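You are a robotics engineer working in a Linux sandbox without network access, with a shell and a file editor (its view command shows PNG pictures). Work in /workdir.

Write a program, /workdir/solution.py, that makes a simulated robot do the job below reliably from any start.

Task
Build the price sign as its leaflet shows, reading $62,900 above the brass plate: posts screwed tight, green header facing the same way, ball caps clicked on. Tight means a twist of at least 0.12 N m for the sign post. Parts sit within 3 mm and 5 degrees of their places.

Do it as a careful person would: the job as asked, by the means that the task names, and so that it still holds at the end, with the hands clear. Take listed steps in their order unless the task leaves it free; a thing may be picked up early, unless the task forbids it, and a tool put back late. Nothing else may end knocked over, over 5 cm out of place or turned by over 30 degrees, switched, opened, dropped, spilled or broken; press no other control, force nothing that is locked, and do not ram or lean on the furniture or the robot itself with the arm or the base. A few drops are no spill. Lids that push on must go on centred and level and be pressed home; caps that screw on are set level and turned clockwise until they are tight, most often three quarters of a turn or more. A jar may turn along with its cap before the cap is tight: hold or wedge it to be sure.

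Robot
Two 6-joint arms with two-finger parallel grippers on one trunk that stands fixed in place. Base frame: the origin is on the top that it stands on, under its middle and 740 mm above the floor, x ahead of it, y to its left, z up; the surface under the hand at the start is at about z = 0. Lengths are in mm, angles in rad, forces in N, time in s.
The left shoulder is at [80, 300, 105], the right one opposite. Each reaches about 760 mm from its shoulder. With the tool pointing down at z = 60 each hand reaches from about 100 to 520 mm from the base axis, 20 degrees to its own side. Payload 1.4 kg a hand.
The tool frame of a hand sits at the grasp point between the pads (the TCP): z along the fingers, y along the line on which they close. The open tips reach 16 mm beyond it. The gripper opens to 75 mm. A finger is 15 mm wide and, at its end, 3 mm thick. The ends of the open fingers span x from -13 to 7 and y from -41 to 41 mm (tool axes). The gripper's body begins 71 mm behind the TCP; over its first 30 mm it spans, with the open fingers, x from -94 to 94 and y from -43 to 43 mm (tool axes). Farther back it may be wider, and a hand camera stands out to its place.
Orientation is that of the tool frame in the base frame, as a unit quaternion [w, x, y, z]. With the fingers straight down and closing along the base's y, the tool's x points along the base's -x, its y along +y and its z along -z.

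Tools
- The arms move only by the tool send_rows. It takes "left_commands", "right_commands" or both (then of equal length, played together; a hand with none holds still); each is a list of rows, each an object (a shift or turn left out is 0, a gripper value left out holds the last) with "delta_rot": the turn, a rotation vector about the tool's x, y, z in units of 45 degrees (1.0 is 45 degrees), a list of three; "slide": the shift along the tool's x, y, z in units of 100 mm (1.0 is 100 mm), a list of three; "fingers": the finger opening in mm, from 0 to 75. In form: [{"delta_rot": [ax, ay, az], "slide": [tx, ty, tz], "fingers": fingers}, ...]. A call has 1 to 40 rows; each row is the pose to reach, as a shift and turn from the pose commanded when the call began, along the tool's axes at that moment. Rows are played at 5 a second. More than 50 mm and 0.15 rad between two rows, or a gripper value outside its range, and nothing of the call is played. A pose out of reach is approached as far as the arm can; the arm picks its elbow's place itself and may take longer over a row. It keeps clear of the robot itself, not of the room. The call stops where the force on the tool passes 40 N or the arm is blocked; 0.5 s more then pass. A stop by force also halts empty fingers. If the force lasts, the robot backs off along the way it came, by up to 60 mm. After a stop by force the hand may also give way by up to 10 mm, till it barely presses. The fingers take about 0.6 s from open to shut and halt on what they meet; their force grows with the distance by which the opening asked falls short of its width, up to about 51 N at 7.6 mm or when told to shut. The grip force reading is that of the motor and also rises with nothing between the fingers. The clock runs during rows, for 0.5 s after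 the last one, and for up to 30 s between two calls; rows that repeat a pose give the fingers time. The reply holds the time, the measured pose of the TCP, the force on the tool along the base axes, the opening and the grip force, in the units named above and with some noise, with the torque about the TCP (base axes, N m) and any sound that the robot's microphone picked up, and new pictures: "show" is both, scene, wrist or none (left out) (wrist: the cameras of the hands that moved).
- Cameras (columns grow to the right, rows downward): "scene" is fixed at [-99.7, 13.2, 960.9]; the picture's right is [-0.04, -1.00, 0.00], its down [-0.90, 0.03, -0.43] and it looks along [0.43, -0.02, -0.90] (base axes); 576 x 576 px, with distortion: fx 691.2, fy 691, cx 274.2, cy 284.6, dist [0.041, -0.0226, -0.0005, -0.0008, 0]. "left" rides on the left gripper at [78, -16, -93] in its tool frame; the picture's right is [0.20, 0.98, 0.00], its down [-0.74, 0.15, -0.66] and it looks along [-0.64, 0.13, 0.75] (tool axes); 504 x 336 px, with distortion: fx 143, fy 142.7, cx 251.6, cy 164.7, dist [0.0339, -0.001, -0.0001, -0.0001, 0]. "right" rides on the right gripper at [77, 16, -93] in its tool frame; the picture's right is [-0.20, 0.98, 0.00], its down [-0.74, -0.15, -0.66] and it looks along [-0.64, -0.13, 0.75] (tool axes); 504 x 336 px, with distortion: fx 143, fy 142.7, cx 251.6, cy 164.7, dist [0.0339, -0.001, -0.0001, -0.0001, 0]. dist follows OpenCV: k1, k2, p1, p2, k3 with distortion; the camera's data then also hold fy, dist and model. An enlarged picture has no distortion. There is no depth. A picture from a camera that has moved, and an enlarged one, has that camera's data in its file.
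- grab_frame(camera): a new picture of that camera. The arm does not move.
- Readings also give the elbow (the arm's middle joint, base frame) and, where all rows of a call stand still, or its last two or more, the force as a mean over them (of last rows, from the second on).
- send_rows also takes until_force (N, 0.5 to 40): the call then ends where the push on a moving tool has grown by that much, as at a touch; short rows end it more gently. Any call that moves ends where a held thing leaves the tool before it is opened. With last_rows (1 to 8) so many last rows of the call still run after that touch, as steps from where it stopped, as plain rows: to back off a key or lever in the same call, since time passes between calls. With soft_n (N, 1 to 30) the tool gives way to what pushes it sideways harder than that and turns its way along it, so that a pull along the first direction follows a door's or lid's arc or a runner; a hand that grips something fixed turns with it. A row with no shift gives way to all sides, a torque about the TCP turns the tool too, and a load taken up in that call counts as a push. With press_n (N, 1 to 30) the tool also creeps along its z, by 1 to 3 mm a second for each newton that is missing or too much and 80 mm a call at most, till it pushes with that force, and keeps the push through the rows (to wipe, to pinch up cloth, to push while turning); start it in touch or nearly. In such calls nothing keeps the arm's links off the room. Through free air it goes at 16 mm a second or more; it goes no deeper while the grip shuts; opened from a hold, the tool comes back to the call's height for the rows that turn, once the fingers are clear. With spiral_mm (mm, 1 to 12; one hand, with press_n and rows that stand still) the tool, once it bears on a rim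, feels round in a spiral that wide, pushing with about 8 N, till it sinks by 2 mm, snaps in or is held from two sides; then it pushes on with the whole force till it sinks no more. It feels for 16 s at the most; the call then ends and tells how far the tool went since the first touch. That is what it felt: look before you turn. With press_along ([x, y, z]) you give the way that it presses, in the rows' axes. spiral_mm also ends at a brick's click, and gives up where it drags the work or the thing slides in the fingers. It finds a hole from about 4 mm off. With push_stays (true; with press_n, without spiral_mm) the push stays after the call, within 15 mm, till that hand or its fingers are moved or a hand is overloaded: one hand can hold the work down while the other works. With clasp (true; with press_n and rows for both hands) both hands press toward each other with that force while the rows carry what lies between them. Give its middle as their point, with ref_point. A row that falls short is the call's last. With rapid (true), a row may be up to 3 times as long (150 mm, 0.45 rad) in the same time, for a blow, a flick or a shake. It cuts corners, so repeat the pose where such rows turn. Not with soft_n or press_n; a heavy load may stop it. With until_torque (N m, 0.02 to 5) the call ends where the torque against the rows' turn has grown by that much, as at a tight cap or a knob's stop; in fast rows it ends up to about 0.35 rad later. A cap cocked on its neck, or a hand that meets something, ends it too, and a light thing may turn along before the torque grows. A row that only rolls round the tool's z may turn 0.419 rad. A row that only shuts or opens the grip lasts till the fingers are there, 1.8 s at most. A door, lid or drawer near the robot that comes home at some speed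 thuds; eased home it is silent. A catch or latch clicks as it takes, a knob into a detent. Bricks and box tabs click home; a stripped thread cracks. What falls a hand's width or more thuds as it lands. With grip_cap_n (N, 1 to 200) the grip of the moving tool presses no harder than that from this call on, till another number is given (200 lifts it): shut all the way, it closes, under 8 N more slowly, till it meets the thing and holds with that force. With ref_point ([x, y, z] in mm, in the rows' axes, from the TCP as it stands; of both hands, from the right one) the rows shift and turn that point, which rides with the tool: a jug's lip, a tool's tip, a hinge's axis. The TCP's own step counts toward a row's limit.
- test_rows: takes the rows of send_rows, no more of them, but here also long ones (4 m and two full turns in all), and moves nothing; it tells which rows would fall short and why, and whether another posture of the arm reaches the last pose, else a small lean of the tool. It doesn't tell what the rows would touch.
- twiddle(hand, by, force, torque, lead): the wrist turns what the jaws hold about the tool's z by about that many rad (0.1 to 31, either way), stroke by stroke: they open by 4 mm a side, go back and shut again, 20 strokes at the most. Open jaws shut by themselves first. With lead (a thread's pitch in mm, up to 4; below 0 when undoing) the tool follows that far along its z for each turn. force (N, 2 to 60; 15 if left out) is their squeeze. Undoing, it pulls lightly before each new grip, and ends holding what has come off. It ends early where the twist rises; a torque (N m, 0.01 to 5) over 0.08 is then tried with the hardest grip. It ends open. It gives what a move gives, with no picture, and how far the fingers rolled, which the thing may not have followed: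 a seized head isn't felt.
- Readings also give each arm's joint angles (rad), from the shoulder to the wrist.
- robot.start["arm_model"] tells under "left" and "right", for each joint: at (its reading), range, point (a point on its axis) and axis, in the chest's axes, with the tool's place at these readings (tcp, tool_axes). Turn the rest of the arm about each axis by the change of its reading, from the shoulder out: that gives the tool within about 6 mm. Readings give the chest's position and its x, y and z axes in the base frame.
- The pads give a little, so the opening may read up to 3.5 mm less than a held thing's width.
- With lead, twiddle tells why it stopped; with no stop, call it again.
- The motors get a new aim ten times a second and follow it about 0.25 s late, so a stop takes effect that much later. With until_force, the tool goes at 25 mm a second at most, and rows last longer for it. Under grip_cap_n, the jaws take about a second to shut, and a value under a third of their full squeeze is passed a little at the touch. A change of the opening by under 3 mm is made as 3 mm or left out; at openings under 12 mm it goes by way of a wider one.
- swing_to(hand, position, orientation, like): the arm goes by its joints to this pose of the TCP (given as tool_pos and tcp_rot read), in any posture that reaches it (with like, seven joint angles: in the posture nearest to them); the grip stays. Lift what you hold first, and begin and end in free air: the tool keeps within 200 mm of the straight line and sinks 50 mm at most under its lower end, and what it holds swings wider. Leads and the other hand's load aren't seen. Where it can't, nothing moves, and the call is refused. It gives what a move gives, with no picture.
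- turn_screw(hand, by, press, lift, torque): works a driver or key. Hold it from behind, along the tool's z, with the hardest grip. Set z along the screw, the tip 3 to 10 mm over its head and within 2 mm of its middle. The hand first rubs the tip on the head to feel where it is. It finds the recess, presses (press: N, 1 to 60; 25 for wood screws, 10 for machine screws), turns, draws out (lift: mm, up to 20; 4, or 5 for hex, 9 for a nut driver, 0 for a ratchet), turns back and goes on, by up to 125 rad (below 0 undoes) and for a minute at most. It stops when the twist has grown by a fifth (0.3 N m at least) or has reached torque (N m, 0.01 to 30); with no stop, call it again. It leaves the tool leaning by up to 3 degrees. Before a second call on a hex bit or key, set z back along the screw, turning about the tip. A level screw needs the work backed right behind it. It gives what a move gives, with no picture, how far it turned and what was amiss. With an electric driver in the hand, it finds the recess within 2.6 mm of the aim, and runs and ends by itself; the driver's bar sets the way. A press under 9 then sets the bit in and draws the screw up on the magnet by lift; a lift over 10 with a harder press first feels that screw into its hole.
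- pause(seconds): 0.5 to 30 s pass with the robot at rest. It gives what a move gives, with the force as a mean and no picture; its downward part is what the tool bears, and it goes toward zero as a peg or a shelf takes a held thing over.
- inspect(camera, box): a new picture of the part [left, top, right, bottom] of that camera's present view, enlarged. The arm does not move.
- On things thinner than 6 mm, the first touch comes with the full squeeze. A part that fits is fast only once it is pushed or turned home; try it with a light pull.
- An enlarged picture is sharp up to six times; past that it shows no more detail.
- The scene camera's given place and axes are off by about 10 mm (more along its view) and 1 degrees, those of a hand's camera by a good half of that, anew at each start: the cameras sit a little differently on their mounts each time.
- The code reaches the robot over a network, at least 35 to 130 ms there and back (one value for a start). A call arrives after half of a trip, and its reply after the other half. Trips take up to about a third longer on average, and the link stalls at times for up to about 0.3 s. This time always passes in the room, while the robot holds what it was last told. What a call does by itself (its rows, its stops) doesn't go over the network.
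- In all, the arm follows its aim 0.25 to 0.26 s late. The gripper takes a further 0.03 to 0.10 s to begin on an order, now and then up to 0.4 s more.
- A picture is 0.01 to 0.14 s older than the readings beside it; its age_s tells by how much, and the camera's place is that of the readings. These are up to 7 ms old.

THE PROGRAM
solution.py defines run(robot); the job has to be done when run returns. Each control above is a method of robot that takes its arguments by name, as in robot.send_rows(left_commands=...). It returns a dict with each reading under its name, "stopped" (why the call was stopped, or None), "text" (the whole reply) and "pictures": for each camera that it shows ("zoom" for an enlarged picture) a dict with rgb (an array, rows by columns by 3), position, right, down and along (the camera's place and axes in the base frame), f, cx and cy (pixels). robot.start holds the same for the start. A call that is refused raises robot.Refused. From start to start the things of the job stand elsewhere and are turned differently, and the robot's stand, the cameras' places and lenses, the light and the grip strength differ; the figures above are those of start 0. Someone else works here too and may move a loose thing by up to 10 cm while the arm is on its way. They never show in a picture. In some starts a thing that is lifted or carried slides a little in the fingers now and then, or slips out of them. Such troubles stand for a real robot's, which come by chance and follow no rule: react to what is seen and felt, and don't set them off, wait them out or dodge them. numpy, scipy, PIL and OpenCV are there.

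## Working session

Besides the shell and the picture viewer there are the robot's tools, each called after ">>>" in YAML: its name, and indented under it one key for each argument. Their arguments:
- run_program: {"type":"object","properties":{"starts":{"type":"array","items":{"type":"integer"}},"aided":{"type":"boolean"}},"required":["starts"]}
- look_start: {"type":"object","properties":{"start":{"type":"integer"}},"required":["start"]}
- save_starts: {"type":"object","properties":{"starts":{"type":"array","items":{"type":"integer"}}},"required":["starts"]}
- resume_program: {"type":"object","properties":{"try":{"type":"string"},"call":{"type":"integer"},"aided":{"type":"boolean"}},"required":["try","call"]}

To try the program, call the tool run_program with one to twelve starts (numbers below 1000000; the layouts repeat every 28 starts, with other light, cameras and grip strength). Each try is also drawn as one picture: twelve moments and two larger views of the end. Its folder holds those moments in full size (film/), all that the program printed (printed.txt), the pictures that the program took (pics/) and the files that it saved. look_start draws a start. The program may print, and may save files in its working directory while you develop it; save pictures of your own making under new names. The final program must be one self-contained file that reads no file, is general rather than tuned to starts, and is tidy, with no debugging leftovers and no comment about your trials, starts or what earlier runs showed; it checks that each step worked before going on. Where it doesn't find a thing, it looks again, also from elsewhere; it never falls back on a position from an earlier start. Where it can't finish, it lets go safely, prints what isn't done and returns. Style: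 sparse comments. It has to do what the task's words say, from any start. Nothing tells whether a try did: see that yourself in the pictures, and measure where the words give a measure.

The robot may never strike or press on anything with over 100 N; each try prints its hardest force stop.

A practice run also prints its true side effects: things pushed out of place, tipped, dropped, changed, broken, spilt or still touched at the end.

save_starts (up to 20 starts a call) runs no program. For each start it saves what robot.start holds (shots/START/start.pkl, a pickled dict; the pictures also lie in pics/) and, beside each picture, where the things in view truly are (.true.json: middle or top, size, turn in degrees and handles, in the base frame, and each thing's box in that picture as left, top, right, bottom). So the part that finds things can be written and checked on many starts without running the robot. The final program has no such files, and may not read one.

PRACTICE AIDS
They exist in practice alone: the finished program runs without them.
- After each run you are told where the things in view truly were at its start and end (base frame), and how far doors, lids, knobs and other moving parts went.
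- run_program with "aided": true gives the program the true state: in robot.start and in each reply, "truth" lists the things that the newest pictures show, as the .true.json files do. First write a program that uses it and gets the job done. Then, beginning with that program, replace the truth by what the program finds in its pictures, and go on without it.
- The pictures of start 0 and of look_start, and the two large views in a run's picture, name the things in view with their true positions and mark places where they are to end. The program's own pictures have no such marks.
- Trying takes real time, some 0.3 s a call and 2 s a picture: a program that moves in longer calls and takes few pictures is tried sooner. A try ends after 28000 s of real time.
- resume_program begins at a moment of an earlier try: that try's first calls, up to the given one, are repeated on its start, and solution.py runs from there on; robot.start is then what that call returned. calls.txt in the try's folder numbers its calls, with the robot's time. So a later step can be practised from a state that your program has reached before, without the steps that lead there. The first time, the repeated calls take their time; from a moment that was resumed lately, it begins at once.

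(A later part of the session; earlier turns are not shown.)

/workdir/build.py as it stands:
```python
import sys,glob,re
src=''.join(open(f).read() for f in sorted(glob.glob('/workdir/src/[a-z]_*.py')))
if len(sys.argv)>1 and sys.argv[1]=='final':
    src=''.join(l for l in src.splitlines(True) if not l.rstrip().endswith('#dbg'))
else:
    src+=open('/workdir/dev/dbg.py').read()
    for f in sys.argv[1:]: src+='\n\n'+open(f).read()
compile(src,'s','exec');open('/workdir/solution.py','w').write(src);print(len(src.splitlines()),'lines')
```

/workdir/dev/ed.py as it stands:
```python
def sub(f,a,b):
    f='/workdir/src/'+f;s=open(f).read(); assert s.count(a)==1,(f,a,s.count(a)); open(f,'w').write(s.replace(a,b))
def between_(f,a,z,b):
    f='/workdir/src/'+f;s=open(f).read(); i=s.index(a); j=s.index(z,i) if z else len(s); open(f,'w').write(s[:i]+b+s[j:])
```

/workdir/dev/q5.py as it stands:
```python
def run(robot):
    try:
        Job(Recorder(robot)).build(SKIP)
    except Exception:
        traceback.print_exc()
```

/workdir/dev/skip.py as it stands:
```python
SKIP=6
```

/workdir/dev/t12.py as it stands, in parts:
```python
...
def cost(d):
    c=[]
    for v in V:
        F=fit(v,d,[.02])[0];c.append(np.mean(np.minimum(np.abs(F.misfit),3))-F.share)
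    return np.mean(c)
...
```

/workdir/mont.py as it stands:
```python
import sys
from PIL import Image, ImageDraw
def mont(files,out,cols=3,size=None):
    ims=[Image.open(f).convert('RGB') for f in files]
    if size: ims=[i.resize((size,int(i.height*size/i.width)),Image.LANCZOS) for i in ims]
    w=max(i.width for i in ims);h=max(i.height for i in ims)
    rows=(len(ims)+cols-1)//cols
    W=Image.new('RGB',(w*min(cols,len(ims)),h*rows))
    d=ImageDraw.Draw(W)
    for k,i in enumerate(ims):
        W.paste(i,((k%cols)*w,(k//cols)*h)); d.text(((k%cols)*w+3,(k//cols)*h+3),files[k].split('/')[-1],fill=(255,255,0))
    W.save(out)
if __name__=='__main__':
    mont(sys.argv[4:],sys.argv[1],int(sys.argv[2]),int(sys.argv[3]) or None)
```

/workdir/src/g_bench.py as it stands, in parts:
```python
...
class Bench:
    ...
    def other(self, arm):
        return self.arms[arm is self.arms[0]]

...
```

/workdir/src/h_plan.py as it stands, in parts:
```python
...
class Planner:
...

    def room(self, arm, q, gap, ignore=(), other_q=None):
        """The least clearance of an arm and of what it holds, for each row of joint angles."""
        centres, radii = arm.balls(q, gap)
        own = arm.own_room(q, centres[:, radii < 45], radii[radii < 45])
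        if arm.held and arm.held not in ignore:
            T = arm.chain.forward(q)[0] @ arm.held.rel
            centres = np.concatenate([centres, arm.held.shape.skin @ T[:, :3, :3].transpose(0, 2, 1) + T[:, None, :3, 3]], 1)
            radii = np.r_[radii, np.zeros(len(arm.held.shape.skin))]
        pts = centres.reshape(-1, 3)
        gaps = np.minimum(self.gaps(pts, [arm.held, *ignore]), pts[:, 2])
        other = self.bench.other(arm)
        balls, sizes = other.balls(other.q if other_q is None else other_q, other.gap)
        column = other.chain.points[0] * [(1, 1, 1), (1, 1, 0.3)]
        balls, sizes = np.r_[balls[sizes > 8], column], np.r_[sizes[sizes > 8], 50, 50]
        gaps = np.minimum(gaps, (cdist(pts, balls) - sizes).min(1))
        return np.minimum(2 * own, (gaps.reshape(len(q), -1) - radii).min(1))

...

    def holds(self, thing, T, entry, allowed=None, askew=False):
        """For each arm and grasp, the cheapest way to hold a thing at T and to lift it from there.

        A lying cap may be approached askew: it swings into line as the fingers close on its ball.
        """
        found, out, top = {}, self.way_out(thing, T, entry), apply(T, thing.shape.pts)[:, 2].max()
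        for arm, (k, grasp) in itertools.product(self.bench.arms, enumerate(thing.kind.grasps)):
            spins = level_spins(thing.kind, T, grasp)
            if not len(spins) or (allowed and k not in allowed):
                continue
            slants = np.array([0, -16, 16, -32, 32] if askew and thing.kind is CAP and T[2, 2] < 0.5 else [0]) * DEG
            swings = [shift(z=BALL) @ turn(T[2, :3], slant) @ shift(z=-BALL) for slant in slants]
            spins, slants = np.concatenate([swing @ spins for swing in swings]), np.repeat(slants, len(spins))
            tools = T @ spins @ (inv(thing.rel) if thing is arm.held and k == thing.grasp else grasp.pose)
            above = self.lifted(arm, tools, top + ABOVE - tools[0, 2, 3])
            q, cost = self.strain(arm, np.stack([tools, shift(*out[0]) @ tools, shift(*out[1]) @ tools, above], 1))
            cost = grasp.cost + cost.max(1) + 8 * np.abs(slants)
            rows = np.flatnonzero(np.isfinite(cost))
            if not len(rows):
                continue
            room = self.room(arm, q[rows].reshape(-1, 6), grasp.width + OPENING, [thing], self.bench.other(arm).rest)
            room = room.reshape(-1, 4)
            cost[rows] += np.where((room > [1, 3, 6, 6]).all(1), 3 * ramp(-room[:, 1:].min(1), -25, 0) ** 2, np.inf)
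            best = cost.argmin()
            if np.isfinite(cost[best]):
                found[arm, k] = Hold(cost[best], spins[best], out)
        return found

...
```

```bash
cd /workdir; cat > /tmp/e5.py <<'E'
exec(open('/workdir/dev/ed.py').read())
sub('h_plan.py','def room(self, arm, q, gap, ignore=(), other_q=None):','def room(self, arm, q, gap, ignore=(), other_q=None, slack=0):')
sub('h_plan.py','(cdist(pts, balls) - sizes).min(1))','(cdist(pts, balls) - sizes).min(1) + slack)')
sub('h_plan.py','np.minimum(2 * own, (gaps','np.minimum(2 * own + slack, (gaps')
sub('h_plan.py','def holds(self, thing, T, entry, allowed=None, askew=False):','def holds(self, thing, T, entry, allowed=None, askew=False, slack=0):')
sub('h_plan.py','''        A lying cap may be approached askew: it swings into line as the fingers close on its ball.
''','''        A lying cap may be approached askew: it swings into line as the fingers close on its ball.
        Where nothing else serves, the hand may come closer to the robot, which checks that itself.
''')
sub('h_plan.py','[thing], self.bench.other(arm).rest)','[thing], self.bench.other(arm).rest, slack)')
sub('h_plan.py','cost = grasp.cost + cost.max(1) + 8 * np.abs(slants)','cost = grasp.cost + cost.max(1) + 8 * np.abs(slants) + slack / 4')
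sub('h_plan.py','''spins[best], out)
        return found''','''spins[best], out)
        return found or ({} if slack or not askew else self.holds(thing, T, entry, allowed, askew, 25))''')
E
python3 /tmp/e5.py; python3 dev/fake.py "[20,3]"; echo "SKIP=0" > dev/skip.py; python3 build.py dev/q5.py dev/skip.py
```

```text
20 tR6 tR5 tR5 tL1 tR5 tL1 pL1 pL0 pR0 hR10 cL10 cR8 sim 528 cpu 8
3 tR6 tR6 tR6 tL1 tR5 tL1 pL0 pR0 hR10 cL4 cR8 sim 505 cpu 7
1851 lines
```

>>> run_program:
  starts: [1,10,12,20,24,5,3,16]
  aided: true

```text
start 1: the program ran to its end; ended at 43 s after 51 calls; force stops 0; side effects: none; picture: runs/016_start1/film.png
truly, at the start (base frame, mm): sign plinth middle [197.0, 20.0, 19.0], turned 96.0 degrees; zero tile middle [372.0, 190.0, 38.0], turned -87.0 degrees; nine tile middle [375.0, 138.0, 38.0], turned -87.0 degrees; dollar tile middle [380.0, 34.0, 38.0], turned -87.0 degrees; two tile middle [383.0, -18.0, 38.0], turned -87.0 degrees; zero tile middle [385.0, -70.0, 38.0], turned -87.0 degrees; six tile middle [391.0, -173.0, 38.0], turned -87.0 degrees; sign header middle [452.0, 5.0, 40.0], turned -90.0 degrees; sign post middle [286.0, 195.0, 47.0], turned -65.0 degrees; sign post middle [399.0, -250.0, 47.0], turned -106.0 degrees; ball cap middle [506.0, 197.0, 12.0], turned -91.0 degrees; ball cap middle [293.0, -59.0, 12.0], turned -166.0 degrees; light bulb middle [420.0, 462.0, 38.0], turned -90.0 degrees; three tile middle [388.0, -121.0, 38.0], turned -87.0 degrees; five tile middle [377.0, 86.0, 38.0], turned -87.0 degrees; light bulb middle [420.0, 510.0, 38.0], turned -90.0 degrees
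truly, at the end (base frame, mm): sign plinth middle [197.0, 20.0, 19.0], turned 96.0 degrees; zero tile middle [372.0, 190.0, 38.0], turned -87.0 degrees; nine tile middle [375.0, 138.0, 38.0], turned -87.0 degrees; dollar tile middle [380.0, 34.0, 38.0], turned -87.0 degrees; two tile middle [383.0, -18.0, 38.0], turned -87.0 degrees; zero tile middle [385.0, -70.0, 38.0], turned -87.0 degrees; six tile middle [391.0, -173.0, 38.0], turned -87.0 degrees; sign header middle [452.0, 5.0, 40.0], turned -90.0 degrees; sign post middle [286.0, 195.0, 47.0], turned -65.0 degrees; sign post middle [399.0, -250.0, 47.0], turned -106.0 degrees; ball cap middle [506.0, 197.0, 12.0], turned -91.0 degrees; ball cap middle [293.0, -59.0, 12.0], turned -166.0 degrees; reflector middle [285.0, 485.0, 20.0], turned -90.0 degrees; lamp pan middle [305.0, 710.0, 15.0], turned -90.0 degrees; light bulb middle [420.0, 558.0, 38.0], turned -90.0 degrees; light bulb middle [420.0, 510.0, 38.0], turned -90.0 degrees
tile 1 the part was not found
tile 1 the part was not found
tile 1 the part was not found
tile 1 the part was not found

start 10: the program ran to its end; ended at 918 s after 600 calls; force stops 0; side effects: none; picture: runs/016_start10/film.png
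truly, at the start (base frame, mm): sign plinth middle [251.0, 39.0, 19.0], turned -90.0 degrees; zero tile middle [394.0, 174.0, 38.0], turned -97.0 degrees; nine tile middle [388.0, 123.0, 38.0], turned -97.0 degrees; dollar tile middle [375.0, 20.0, 38.0], turned -97.0 degrees; two tile middle [369.0, -32.0, 38.0], turned -97.0 degrees; zero tile middle [363.0, -84.0, 38.0], turned -97.0 degrees; six tile middle [350.0, -187.0, 38.0], turned -97.0 degrees; sign header middle [459.0, 40.0, 40.0], turned 89.0 degrees; sign post middle [362.0, 253.0, 47.0], turned -121.0 degrees; sign post middle [301.0, -310.0, 47.0], turned -58.0 degrees; ball cap middle [127.0, 63.0, 12.0], turned 92.0 degrees; ball cap middle [483.0, -292.0, 12.0], turned -117.0 degrees; light bulb middle [420.0, 462.0, 38.0], turned -90.0 degrees; three tile middle [356.0, -135.0, 38.0], turned -97.0 degrees; light bulb middle [420.0, 510.0, 38.0], turned -90.0 degrees; five tile middle [382.0, 71.0, 38.0], turned -97.0 degrees
truly, at the end (base frame, mm): sign plinth middle [252.0, 39.0, 19.0], turned -90.0 degrees; zero tile middle [250.0, -78.0, 45.0], turned -90.0 degrees; nine tile middle [250.0, 16.0, 45.0], turned -90.0 degrees; dollar tile middle [251.0, 157.0, 45.0], turned -90.0 degrees; two tile middle [251.0, 62.0, 45.0], turned -90.0 degrees; zero tile middle [251.0, -31.0, 45.0], turned -90.0 degrees; six tile middle [251.0, 109.0, 45.0], turned -90.0 degrees; sign header middle [251.0, 39.0, 136.0], turned -90.0 degrees; sign post middle [251.0, -123.0, 73.0], turned 149.0 degrees; sign post middle [252.0, 201.0, 73.0], turned 151.0 degrees; ball cap middle [252.0, 201.0, 127.0], turned 113.0 degrees; ball cap middle [251.0, -123.0, 127.0], turned -101.0 degrees; reflector middle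 [285.0, 485.0, 20.0], turned -90.0 degrees; light bulb middle [420.0, 462.0, 38.0], turned -90.0 degrees; bulb block middle [420.0, 510.0, 9.0], turned -90.0 degrees
left post the post would not go into its place
left post the post would not go into its place

start 12: the program ran to its end; ended at 176 s after 138 calls; force stops 0; side effects: none; picture: runs/016_start12/film.png
truly, at the start (base frame, mm): sign plinth middle [203.0, -14.0, 19.0], turned 110.0 degrees; zero tile middle [397.0, 190.0, 38.0], turned -88.0 degrees; nine tile middle [399.0, 138.0, 38.0], turned -88.0 degrees; dollar tile middle [402.0, 34.0, 38.0], turned -88.0 degrees; two tile middle [403.0, -18.0, 38.0], turned -88.0 degrees; zero tile middle [404.0, -70.0, 38.0], turned -88.0 degrees; six tile middle [407.0, -174.0, 38.0], turned -88.0 degrees; sign header middle [470.0, 71.0, 40.0], turned -89.0 degrees; sign post middle [341.0, 165.0, 47.0], turned -58.0 degrees; sign post middle [445.0, -243.0, 47.0], turned -94.0 degrees; ball cap middle [119.0, 217.0, 12.0], turned -78.0 degrees; ball cap middle [258.0, -319.0, 12.0], turned 160.0 degrees; light bulb middle [420.0, 462.0, 38.0], turned -90.0 degrees; three tile middle [406.0, -122.0, 38.0], turned -88.0 degrees; five tile middle [400.0, 86.0, 38.0], turned -88.0 degrees; light bulb middle [420.0, 510.0, 38.0], turned -90.0 degrees
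truly, at the end (base frame, mm): sign plinth middle [203.0, -14.0, 19.0], turned 110.0 degrees; zero tile middle [397.0, 190.0, 38.0], turned -88.0 degrees; nine tile middle [399.0, 138.0, 38.0], turned -88.0 degrees; dollar tile middle [242.0, -124.0, 45.0], turned 109.0 degrees; two tile middle [403.0, -18.0, 38.0], turned -88.0 degrees; zero tile middle [404.0, -70.0, 38.0], turned -88.0 degrees; six tile middle [227.0, -80.0, 45.0], turned 109.0 degrees; sign header middle [470.0, 71.0, 40.0], turned -89.0 degrees; sign post middle [341.0, 165.0, 47.0], turned -58.0 degrees; sign post middle [445.0, -243.0, 47.0], turned -94.0 degrees; ball cap middle [119.0, 217.0, 12.0], turned -78.0 degrees; ball cap middle [258.0, -319.0, 12.0], turned 160.0 degrees; reflector middle [285.0, 485.0, 20.0], turned -90.0 degrees; light bulb middle [420.0, 462.0, 38.0], turned -90.0 degrees; bulb block middle [420.0, 510.0, 9.0], turned -90.0 degrees
tile 3 the part was not found
tile 3 the part was not found
tile 3 the part was not found
tile 3 the part was not found

start 20: the program ran to its end; ended at 65 s after 59 calls; force stops 0; side effects: none; picture: runs/016_start20/film.png
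truly, at the start (base frame, mm): sign plinth middle [176.0, -55.0, 19.0], turned -73.0 degrees; zero tile middle [374.0, 66.0, 38.0], turned -98.0 degrees; nine tile middle [367.0, 15.0, 38.0], turned -98.0 degrees; dollar tile middle [353.0, -88.0, 38.0], turned -98.0 degrees; two tile middle [346.0, -140.0, 38.0], turned -98.0 degrees; zero tile middle [339.0, -191.0, 38.0], turned -98.0 degrees; six tile middle [324.0, -294.0, 38.0], turned -98.0 degrees; sign header middle [464.0, -202.0, 40.0], turned -92.0 degrees; sign post middle [485.0, 48.0, 47.0], turned -112.0 degrees; sign post middle [244.0, -381.0, 47.0], turned -112.0 degrees; ball cap middle [467.0, 200.0, 12.0], turned 132.0 degrees; ball cap middle [147.0, -307.0, 12.0], turned 84.0 degrees; light bulb middle [420.0, 362.0, 38.0], turned -90.0 degrees; three tile middle [331.0, -243.0, 38.0], turned -98.0 degrees; light bulb middle [420.0, 410.0, 38.0], turned -90.0 degrees; bulb block middle [420.0, 410.0, 9.0], turned -90.0 degrees
truly, at the end (base frame, mm): sign plinth middle [176.0, -55.0, 19.0], turned -73.0 degrees; zero tile middle [374.0, 66.0, 38.0], turned -98.0 degrees; nine tile middle [367.0, 15.0, 38.0], turned -98.0 degrees; dollar tile middle [353.0, -88.0, 38.0], turned -98.0 degrees; two tile middle [346.0, -140.0, 38.0], turned -98.0 degrees; zero tile middle [339.0, -191.0, 38.0], turned -98.0 degrees; six tile middle [324.0, -294.0, 38.0], turned -98.0 degrees; sign header middle [464.0, -202.0, 40.0], turned -92.0 degrees; sign post middle [485.0, 48.0, 47.0], turned -112.0 degrees; sign post middle [244.0, -381.0, 47.0], turned -112.0 degrees; ball cap middle [467.0, 200.0, 12.0], turned 132.0 degrees; ball cap middle [147.0, -307.0, 12.0], turned 84.0 degrees; reflector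 middle [285.0, 385.0, 20.0], turned -90.0 degrees; light bulb middle [420.0, 458.0, 38.0], turned -90.0 degrees; light bulb middle [420.0, 410.0, 38.0], turned -90.0 degrees; bulb block middle [420.0, 410.0, 9.0], turned -90.0 degrees
tile 1 the part was not found
tile 1 the part was not found
tile 1 the part was not found
tile 1 the part was not found

start 24: the program ran to its end; ended at 866 s after 668 calls; force stops 0; side effects: none; picture: runs/016_start24/film.png
truly, at the start (base frame, mm): sign plinth middle [171.0, -84.0, 19.0], turned 86.0 degrees; zero tile middle [344.0, 73.0, 38.0], turned -91.0 degrees; nine tile middle [343.0, 21.0, 38.0], turned -91.0 degrees; dollar tile middle [341.0, -83.0, 38.0], turned -91.0 degrees; two tile middle [340.0, -135.0, 38.0], turned -91.0 degrees; zero tile middle [339.0, -187.0, 38.0], turned -91.0 degrees; six tile middle [337.0, -291.0, 38.0], turned -91.0 degrees; sign header middle [431.0, -71.0, 40.0], turned 94.0 degrees; sign post middle [457.0, 140.0, 47.0], turned -79.0 degrees; sign post middle [365.0, -378.0, 47.0], turned -64.0 degrees; ball cap middle [126.0, 137.0, 12.0], turned -44.0 degrees; ball cap middle [274.0, -180.0, 12.0], turned 147.0 degrees; light bulb middle [420.0, 362.0, 38.0], turned -90.0 degrees; three tile middle [338.0, -239.0, 38.0], turned -91.0 degrees; light bulb middle [420.0, 410.0, 38.0], turned -90.0 degrees; bulb block middle [420.0, 410.0, 9.0], turned -90.0 degrees
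truly, at the end (base frame, mm): sign plinth middle [172.0, -84.0, 19.0], turned 86.0 degrees; zero tile middle [177.0, -15.0, 45.0], turned 86.0 degrees; nine tile middle [174.0, -62.0, 45.0], turned 86.0 degrees; dollar tile middle [165.0, -201.0, 45.0], turned 86.0 degrees; two tile middle [171.0, -107.0, 45.0], turned 86.0 degrees; zero tile middle [180.0, 33.0, 45.0], turned 86.0 degrees; six tile middle [167.0, -155.0, 45.0], turned 86.0 degrees; sign header middle [431.0, -71.0, 40.0], turned 94.0 degrees; sign post middle [457.0, 140.0, 47.0], turned -79.0 degrees; sign post middle [161.0, -246.0, 75.0], turned 58.0 degrees; ball cap middle [126.0, 137.0, 12.0], turned -44.0 degrees; ball cap middle [274.0, -180.0, 12.0], turned 147.0 degrees; reflector middle [285.0, 385.0, 20.0], turned -90.0 degrees; bulb block middle [420.0, 410.0, 9.0], turned -90.0 degrees; three tile middle [338.0, -239.0, 38.0], turned -91.0 degrees
left post the post would not go into its place
left post the right arm fell short
left post the right arm fell short
left post the post did not get tight

start 5: the program ran to its end; ended at 1100 s after 651 calls; force stops 0; side effects: none; picture: runs/016_start5/film.png
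truly, at the start (base frame, mm): sign plinth middle [277.0, -9.0, 19.0], turned -92.0 degrees; zero tile middle [374.0, 194.0, 38.0], turned -91.0 degrees; nine tile middle [372.0, 142.0, 38.0], turned -91.0 degrees; dollar tile middle [370.0, 38.0, 38.0], turned -91.0 degrees; two tile middle [368.0, -14.0, 38.0], turned -91.0 degrees; zero tile middle [367.0, -66.0, 38.0], turned -91.0 degrees; six tile middle [364.0, -170.0, 38.0], turned -91.0 degrees; sign header middle [456.0, 31.0, 40.0], turned -87.0 degrees; sign post middle [228.0, 234.0, 47.0], turned -55.0 degrees; sign post middle [400.0, -253.0, 47.0], turned -69.0 degrees; ball cap middle [67.0, 69.0, 12.0], turned 108.0 degrees; ball cap middle [150.0, -10.0, 12.0], turned -26.0 degrees; light bulb middle [420.0, 462.0, 38.0], turned -90.0 degrees; three tile middle [366.0, -118.0, 38.0], turned -91.0 degrees; five tile middle [371.0, 90.0, 38.0], turned -91.0 degrees; light bulb middle [420.0, 510.0, 38.0], turned -90.0 degrees
truly, at the end (base frame, mm): sign plinth middle [280.0, -8.0, 19.0], turned -93.0 degrees; zero tile middle [273.0, -126.0, 45.0], turned -93.0 degrees; nine tile middle [278.0, -32.0, 45.0], turned -93.0 degrees; dollar tile middle [285.0, 109.0, 45.0], turned -94.0 degrees; two tile middle [280.0, 15.0, 45.0], turned -93.0 degrees; zero tile middle [275.0, -78.0, 45.0], turned -93.0 degrees; six tile middle [283.0, 62.0, 45.0], turned -93.0 degrees; sign header middle [456.0, 31.0, 40.0], turned -87.0 degrees; sign post middle [288.0, 154.0, 73.0], turned -56.0 degrees; sign post middle [400.0, -253.0, 47.0], turned -69.0 degrees; ball cap middle [67.0, 69.0, 12.0], turned 108.0 degrees; ball cap middle [150.0, -10.0, 12.0], turned -26.0 degrees; reflector middle [285.0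, 485.0, 20.0], turned -90.0 degrees; lamp pan middle [305.0, 710.0, 15.0], turned -90.0 degrees; light bulb middle [420.0, 558.0, 38.0], turned -90.0 degrees; light bulb middle [420.0, 510.0, 38.0], turned -90.0 degrees
tile 2 the tile would not go into its place
tile 3 the tile would not go into its place
left post the post would not go into its place
left post the post would not go into its place
left post the post would not go into its place
right post the part was not found
right post the part was not found
right post the part was not found
right post the part was not found

start 3: the program ran to its end; ended at 52 s after 59 calls; force stops 0; side effects: none; picture: runs/016_start3/film.png
truly, at the start (base frame, mm): sign plinth middle [172.0, 11.0, 19.0], turned -68.0 degrees; zero tile middle [386.0, 108.0, 38.0], turned -89.0 degrees; nine tile middle [388.0, 56.0, 38.0], turned -89.0 degrees; dollar tile middle [390.0, -48.0, 38.0], turned -89.0 degrees; two tile middle [391.0, -100.0, 38.0], turned -89.0 degrees; zero tile middle [393.0, -152.0, 38.0], turned -89.0 degrees; six tile middle [395.0, -256.0, 38.0], turned -89.0 degrees; sign header middle [457.0, -101.0, 40.0], turned -92.0 degrees; sign post middle [307.0, 144.0, 47.0], turned -98.0 degrees; sign post middle [221.0, -407.0, 47.0], turned -61.0 degrees; ball cap middle [449.0, 239.0, 12.0], turned -60.0 degrees; ball cap middle [375.0, -409.0, 12.0], turned -160.0 degrees; light bulb middle [420.0, 362.0, 38.0], turned -90.0 degrees; three tile middle [394.0, -204.0, 38.0], turned -89.0 degrees; light bulb middle [420.0, 410.0, 38.0], turned -90.0 degrees; bulb block middle [420.0, 410.0, 9.0], turned -90.0 degrees
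truly, at the end (base frame, mm): sign plinth middle [172.0, 11.0, 19.0], turned -68.0 degrees; zero tile middle [386.0, 108.0, 38.0], turned -89.0 degrees; nine tile middle [388.0, 56.0, 38.0], turned -89.0 degrees; dollar tile middle [390.0, -48.0, 38.0], turned -89.0 degrees; two tile middle [391.0, -100.0, 38.0], turned -89.0 degrees; zero tile middle [393.0, -152.0, 38.0], turned -89.0 degrees; six tile middle [395.0, -256.0, 38.0], turned -89.0 degrees; sign header middle [457.0, -101.0, 40.0], turned -92.0 degrees; sign post middle [307.0, 144.0, 47.0], turned -98.0 degrees; sign post middle [221.0, -407.0, 47.0], turned -61.0 degrees; ball cap middle [449.0, 239.0, 12.0], turned -60.0 degrees; ball cap middle [375.0, -409.0, 12.0], turned -160.0 degrees; reflector middle [285.0, 385.0, 20.0], turned -90.0 degrees; light bulb middle [420.0, 410.0, 38.0], turned -90.0 degrees; bulb block middle [420.0, 410.0, 9.0], turned -90.0 degrees; light bulb middle [420.0, 362.0, 38.0], turned -90.0 degrees
tile 1 the part was not found
tile 1 the part was not found
tile 1 the part was not found
tile 1 the part was not found

start 16: the program ran to its end; ended at 66 s after 66 calls; force stops 0; side effects: none; picture: runs/016_start16/film.png
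truly, at the start (base frame, mm): sign plinth middle [155.0, 19.0, 19.0], turned -103.0 degrees; zero tile middle [314.0, 72.0, 38.0], turned -90.0 degrees; nine tile middle [314.0, 20.0, 38.0], turned -90.0 degrees; dollar tile middle [315.0, -84.0, 38.0], turned -90.0 degrees; two tile middle [316.0, -136.0, 38.0], turned -90.0 degrees; zero tile middle [316.0, -188.0, 38.0], turned -90.0 degrees; six tile middle [317.0, -292.0, 38.0], turned -90.0 degrees; sign header middle [448.0, -126.0, 40.0], turned 92.0 degrees; sign post middle [302.0, 215.0, 47.0], turned -83.0 degrees; sign post middle [418.0, -361.0, 47.0], turned -64.0 degrees; ball cap middle [470.0, 207.0, 12.0], turned -155.0 degrees; ball cap middle [200.0, -295.0, 12.0], turned -14.0 degrees; light bulb middle [420.0, 362.0, 38.0], turned -90.0 degrees; three tile middle [316.0, -240.0, 38.0], turned -90.0 degrees; light bulb middle [420.0, 410.0, 38.0], turned -90.0 degrees; bulb block middle [420.0, 410.0, 9.0], turned -90.0 degrees
truly, at the end (base frame, mm): sign plinth middle [155.0, 19.0, 19.0], turned -103.0 degrees; zero tile middle [314.0, 72.0, 38.0], turned -90.0 degrees; nine tile middle [314.0, 20.0, 38.0], turned -90.0 degrees; dollar tile middle [315.0, -84.0, 38.0], turned -90.0 degrees; two tile middle [316.0, -136.0, 38.0], turned -90.0 degrees; zero tile middle [316.0, -188.0, 38.0], turned -90.0 degrees; six tile middle [317.0, -292.0, 38.0], turned -90.0 degrees; sign header middle [448.0, -126.0, 40.0], turned 92.0 degrees; sign post middle [302.0, 215.0, 47.0], turned -83.0 degrees; sign post middle [418.0, -361.0, 47.0], turned -64.0 degrees; ball cap middle [470.0, 207.0, 12.0], turned -155.0 degrees; ball cap middle [200.0, -295.0, 12.0], turned -14.0 degrees; lamp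 pan middle [305.0, 610.0, 15.0], turned -90.0 degrees; reflector middle [285.0, 385.0, 20.0], turned -90.0 degrees; light bulb middle [420.0, 458.0, 38.0], turned -90.0 degrees; light bulb middle [420.0, 410.0, 38.0], turned -90.0 degrees
tile 1 the part was not found
tile 1 the part was not found
tile 1 the part was not found
tile 1 the part was not found
```

```bash
cd /workdir; for s in 1 12 20 3 16; do echo "== $s"; grep -E "large|small|glyph|SIGNS|plate|test_rows|snap.*(left|right)|TROUBLE" runs/016_start$s/log.txt | awk '/SIGNS/{print;exit} {print}' | sed -E "s/ +#[0-9]+ test_rows (.{30}).*/T:\1/" | cut -c1-75 | tr '\n' ';' | tr -s ' '; echo; done
```

```text
== 1
 snap 0 left; snap 1 right;large leaflet 26865 0.47 [496. -48. -0.] -88;large plinth 12767 0.95 [183. 24. 0.] 97;large rack 4856 0.48 [340. 20. 0.] 94;large header 3257 0.48 [412. 17. 0.] 91;small post 13973 0.87 [ 373. -236. 0.] [0. 0. 1.];small post 11310 0.78 [252. 206. 0.] [0. 0. 1.];small cap 7989 0.69 [468. 197. 10.] [-0.05 0.99 0.09];small cap 9152 0.74 [244. -50. 10.] [0.96 0.26 0.09];plate 0.0; #14 test_rows every row is in reach; snap 10 left; snap 11 left;plate 0.39148209311745374; #17 test_rows every row is in reach; snap 12 left; snap 13 left; glyph [(0.89, '0'), (0.61, '6'), (0.6, '9')]; glyph [(0.42, '8'), (0.38, '6'), (0.34, '5')]; glyph [(0.53, '9'), (0.48, '7'), (0.43, '3')]; glyph [(0.33, '7'), (0.32, '2'), (0.25, '9')]; glyph [(0.41, '5'), (0.37, '9'), (0.34, '2')]; glyph [(0.31, '2'), (0.28, '7'), (0.27, '1')]; glyph [(0.22, '0'), (0.19, '1'), (0.13, '$')]; glyph [(0.15, '4'), (0.14, '9'), (0.13, '7')]; snap 14 left; #22 test_rows every row is in reach; snap 15 right; snap 16 right; glyph [(0.94, '2'), (0.63, '3'), (0.5, '7')]; glyph [(0.37, '9'), (0.32, '6'), (0.3, '0')]; glyph [(0.94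, '0'), (0.64, '6'), (0.63, '9')]; glyph [(0.39, '8'), (0.37, '6'), (0.31, '2')]; glyph [(0.92, '3'), (0.77, '8'), (0.64, '6')]; glyph [(0.58, '6'), (0.53, '8'), (0.45, '3')]; glyph [(0.92, '6'), (0.74, '5'), (0.65, '8')]; glyph [(0.71, '6'), (0.6, '8'), (0.6, '5')]; snap 17 right;SIGNS ['0', None, None, None, '2', '0', '3', '6'];
== 12
 snap 0 left; snap 1 right;large leaflet 23653 0.4 [525. -30. 0.] -92;large plinth 12312 0.93 [211. -5. 0.] 110;large rack 4632 0.47 [385. 9. 0.] 93;large header 3204 0.49 [455. 70. 0.] 91;small post 13245 0.85 [ 441. -244. 0.] [0. 0. 1.];small cap 9829 0.71 [118. 199. 10.] [-0.21 0.97 0.09];small cap 9861 0.75 [ 239. -314. 10.] [ 0.93 -0.35 0.09];small post 10583 0.73 [336. 165. 0.] [0. 0. 1.];plate 0.0; #14 test_rows every row is in reach; snap 10 right; snap 11 right;plate 1.0; #18 test_rows every row is in reach; snap 12 right; snap 13 right; glyph [(0.35, '1'), (0.26, '7'), (0.22, '4')]; glyph [(0.26, '7'), (0.26, '1'), (0.18, '$')]; glyph [(0.24, '6'), (0.23, '$'), (0.2, '8')]; glyph [(0.29, '6'), (0.25, '8'), (0.25, '5')]; glyph [(0.37, '5'), (0.37, '3'), (0.36, '6')]; glyph [(0.41, '6'), (0.38, '5'), (0.29, '3')]; glyph [(0.84, '$'), (0.52, '1'), (0.33, '4')]; snap 14 right;T:right hand would fall short: r; snap 15 right; snap 16 right; glyph [(0.36, '4'), (0.28, '9'), (0.26, '0')]; glyph [(0.28, '0'), (0.25, '6'), (0.19, '8')]; glyph [(0.15, '1'), (0.09, '0'), (0.08, '9')]; glyph [(0.13, '0'), (0.07, '6'), (0.07, '1')]; glyph [(0.18, '8'), (0.18, '5'), (0.15, '4')]; snap 17 right; #30 test_rows every row is in reach; snap 18 right; snap 19 right; glyph [(0.62, '3'), (0.51, '2'), (0.48, '7')]; glyph [(0.31, '2'), (0.27, '9'), (0.27, '7')]; glyph [(0.82, '0'), (0.63, '6'), (0.59, '9')]; glyph [(0.39, '8'), (0.36, '6'), (0.3, '5')];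 glyph [(0.93, '3'), (0.78, '8'), (0.64, '6')]; glyph [(0.58, '6'), (0.55, '8'), (0.43, '3')]; glyph [(0.92, '6'), (0.73, '5'), (0.65, '8')]; glyph [(0.69, '6'), (0.61, '8'), (0.57, '5')]; snap 20 right;SIGNS [None, None, None, '$', None, '0', '3', '6'];
== 20
 snap 0 left; snap 1 right;large leaflet 20826 0.49 [529. -92. 0.] -89;large plinth 8533 0.92 [176. -48. 0.] 106;large rack 3119 0.44 [ 350. -109. 0.] 82;large header 1544 0.37 [ 470. -202. 0.] 88;small post 9870 0.9 [ 247. -378. 0.] [0. 0. 1.];small post 9443 0.83 [493. 48. 0.] [0. 0. 1.];small cap 7773 0.72 [465. 215. 10.] [ 0.63 -0.77 0.09];small cap 7106 0.85 [ 151. -286. 10.] [-0.1 -0.99 0.09];plate False;T:left hand would fall short: ro; snap 10 left; snap 11 left;plate 0.0; #20 test_rows every row is in reach; snap 12 left; snap 13 left; glyph [(0.45, '1'), (0.36, '7'), (0.33, '2')]; glyph [(0.38, '7'), (0.24, '1'), (0.24, '0')]; glyph [(0.45, '7'), (0.44, '2'), (0.39, '1')]; glyph [(0.32, '7'), (0.23, '9'), (0.16, '3')]; glyph [(0.37, '1'), (0.35, '2'), (0.34, '7')]; glyph [(0.33, '2'), (0.32, '7'), (0.3, '1')]; glyph [(0.2, '1'), (0.19, '$'), (0.17, '2')]; glyph [(0.23, '4'), (0.21, '$'), (0.19, '7')]; snap 14 left; #27 test_rows every row is in reach; snap 15 left; snap 16 left; glyph [(0.93, '2'), (0.63, '3'), (0.48, '7')]; glyph [(0.95, '0'), (0.64, '6'), (0.63, '9')]; glyph [(0.37, '8'), (0.36, '6'), (0.29, '5')]; glyph [(0.94, '3'), (0.76, '8'), (0.62, '5')]; glyph [(0.6, '6'), (0.53, '8'), (0.46, '3')]; glyph [(0.93, '6'), (0.74, '5'), (0.64, '8')]; glyph [(0.71, '6'), (0.59, '5'), (0.58, '8')]; snap 17 left;SIGNS [None, None, None, None, '2', '0', '3', '6'];
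== 3
 snap 0 left; snap 1 right;large leaflet 25856 0.69 [532. -62. 0.] -89;large plinth 8753 0.92 [179. 15. 0.] 112;large rack 3486 0.47 [361. -77. 0.] 92;large header 1532 0.34 [ 434. -106. -0.] 89;small cap 6894 0.8 [439. 218. 10.] [-0.45 0.89 0.09];small cap 6932 0.79 [ 349. -417. 10.] [0.93 0.35 0.09];small post 5650 0.62 [ 212. -411. 0.] [0. 0. 1.];small post 5297 0.61 [292. 142. 0.] [0. 0. 1.];small post 0 0.0 [338. 413. 10.] [ 1. -0.1 0. ];plate 0.5562472126700662; #15 test_rows every row is in reach; snap 10 left; snap 11 left; glyph [(0.74, '0'), (0.54, '6'), (0.46, '8')]; glyph [(0.37, '8'), (0.32, '6'), (0.31, '7')]; glyph [(0.36, '1'), (0.34, '2'), (0.32, '7')]; glyph [(0.37, '7'), (0.25, '9'), (0.21, '1')]; glyph [(0.26, '3'), (0.26, '1'), (0.21, '2')]; glyph [(0.3, '0'), (0.28, '6'), (0.24, '4')]; glyph [(0.37, '4'), (0.29, '3'), (0.25, '0')]; glyph [(0.24, '0'), (0.2, '6'), (0.18, '8')]; snap 12 left; #20 test_rows every row is in reach; snap 13 left; snap 14 left; glyph [(0.18, '7'), (0.18, '1'), (0.14, '$')]; glyph [(0.25, '$'), (0.22, '1'), (0.15, '8')]; glyph [(0.12, '2'), (0.09, '1'), (0.06, '4')]; glyph [(0.13, '1'), (0.1, '4'), (0.05, '2')]; glyph [(0.33, '0'), (0.28, '6'), (0.19, '5')]; glyph [(0.19, '3'), (0.16, '9'), (0.16, '0')]; snap 15 left; #27 test_rows every row is in reach; snap 16 right; snap 17 right; glyph [(0.95, '2'), (0.62, '3'), (0.48, '7')]; glyph [(0.38, '9'), (0.36, '6'), (0.32, '5')]; glyph [(0.96, '0'), (0.65, '6'), (0.64, '9')]; glyph [(0.37, '8'), (0.36, '6'), (0.32, '2')]; glyph [(0.93, '3'), (0.75, '8'), (0.65, '5')]; glyph [(0.57, '6'), (0.53, '8'), (0.42, '3')]; glyph [(0.93, '6'), (0.74, '5'), (0.65, '8')]; glyph [(0.7, '6'), (0.58, '8'), (0.56, '5')]; snap 18 right;SIGNS [None, None, None, None, '2', '0', '3', '6'];
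== 16
 snap 0 left; snap 1 right;large leaflet 28512 0.6 [ 539. -102. 0.] -91;large plinth 10444 0.93 [158. 22. 0.] 76;large rack 4330 0.52 [ 299. -105. 0.] 89;large header 3677 0.74 [ 433. -127. 0.] 92;small post 11930 0.88 [ 404. -359. 0.] [0. 0. 1.];small cap 9216 0.78 [455. 201. 10.] [0.91 0.41 0.09];small cap 8780 0.87 [ 206. -290. 10.] [-0.96 0.26 0.09];small cap 4716 0.52 [312. 225. 0.] [0. 0. 1.];plate 0.0;T:left hand would fall short: ro; snap 9 left; snap 10 left;plate 0.0; #18 test_rows every row is in reach; snap 11 left; snap 12 left;plate 1.0; #24 test_rows every row is in reach; snap 13 right; snap 14 right; glyph [(0.95, '0'), (0.65, '6'), (0.63, '9')]; glyph [(0.34, '2'), (0.33, '8'), (0.33, '6')]; glyph [(0.89, '9'), (0.59, '0'), (0.54, '5')]; glyph [(0.47, '2'), (0.29, '8'), (0.28, '6')]; glyph [(0.66, '5'), (0.6, '6'), (0.54, '3')]; glyph [(0.48, '6'), (0.43, '5'), (0.34, '3')]; glyph [(0.53, '$'), (0.31, '4'), (0.28, '8')]; glyph [(0.23, '6'), (0.21, '8'), (0.21, '2')]; snap 15 right; #29 test_rows every row is in reach; snap 16 right; snap 17 right; glyph [(0.26, '7'), (0.26, '0'), (0.23, '6')]; glyph [(0.17, '9'), (0.17, '0'), (0.11, '2')]; glyph [(0.34, '7'), (0.19, '0'), (0.18, '3')]; glyph [(0.13, '2'), (0.07, '1'), (0.06, '0')]; snap 18 right; #34 test_rows every row is in reach; snap 19 right; snap 20 right; glyph [(0.92, '2'), (0.64, '3'), (0.49, '7')]; glyph [(0.36, '9'), (0.23, '7'), (0.22, '2')]; glyph [(0.95, '0'), (0.64, '6'), (0.63, '9')]; glyph [(0.37, '8'), (0.36, '6'), (0.29, '5')]; glyph [(0.94, '3'), (0.76, '8'), (0.64, '6')]; glyph [(0.57, '6'), (0.53, '8'), (0.42, '3')]; glyph [(0.92, '6'), (0.73, '5'), (0.65, '8')]; snap 21 right;SIGNS ['0', '9', None, None, '2', '0', '3', '6'];
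```

```bash
cd /workdir/runs; python3 ../mont.py ../v/a.png 3 420 016_start1/s012.jpg 016_start1/s013.jpg 016_start12/s013.jpg 016_start12/s019.jpg 016_start20/s012.jpg 016_start20/s013.jpg 016_start3/s011.jpg 016_start16/s013.jpg 016_start16/s014.jpg
```

```text
(no output)
```

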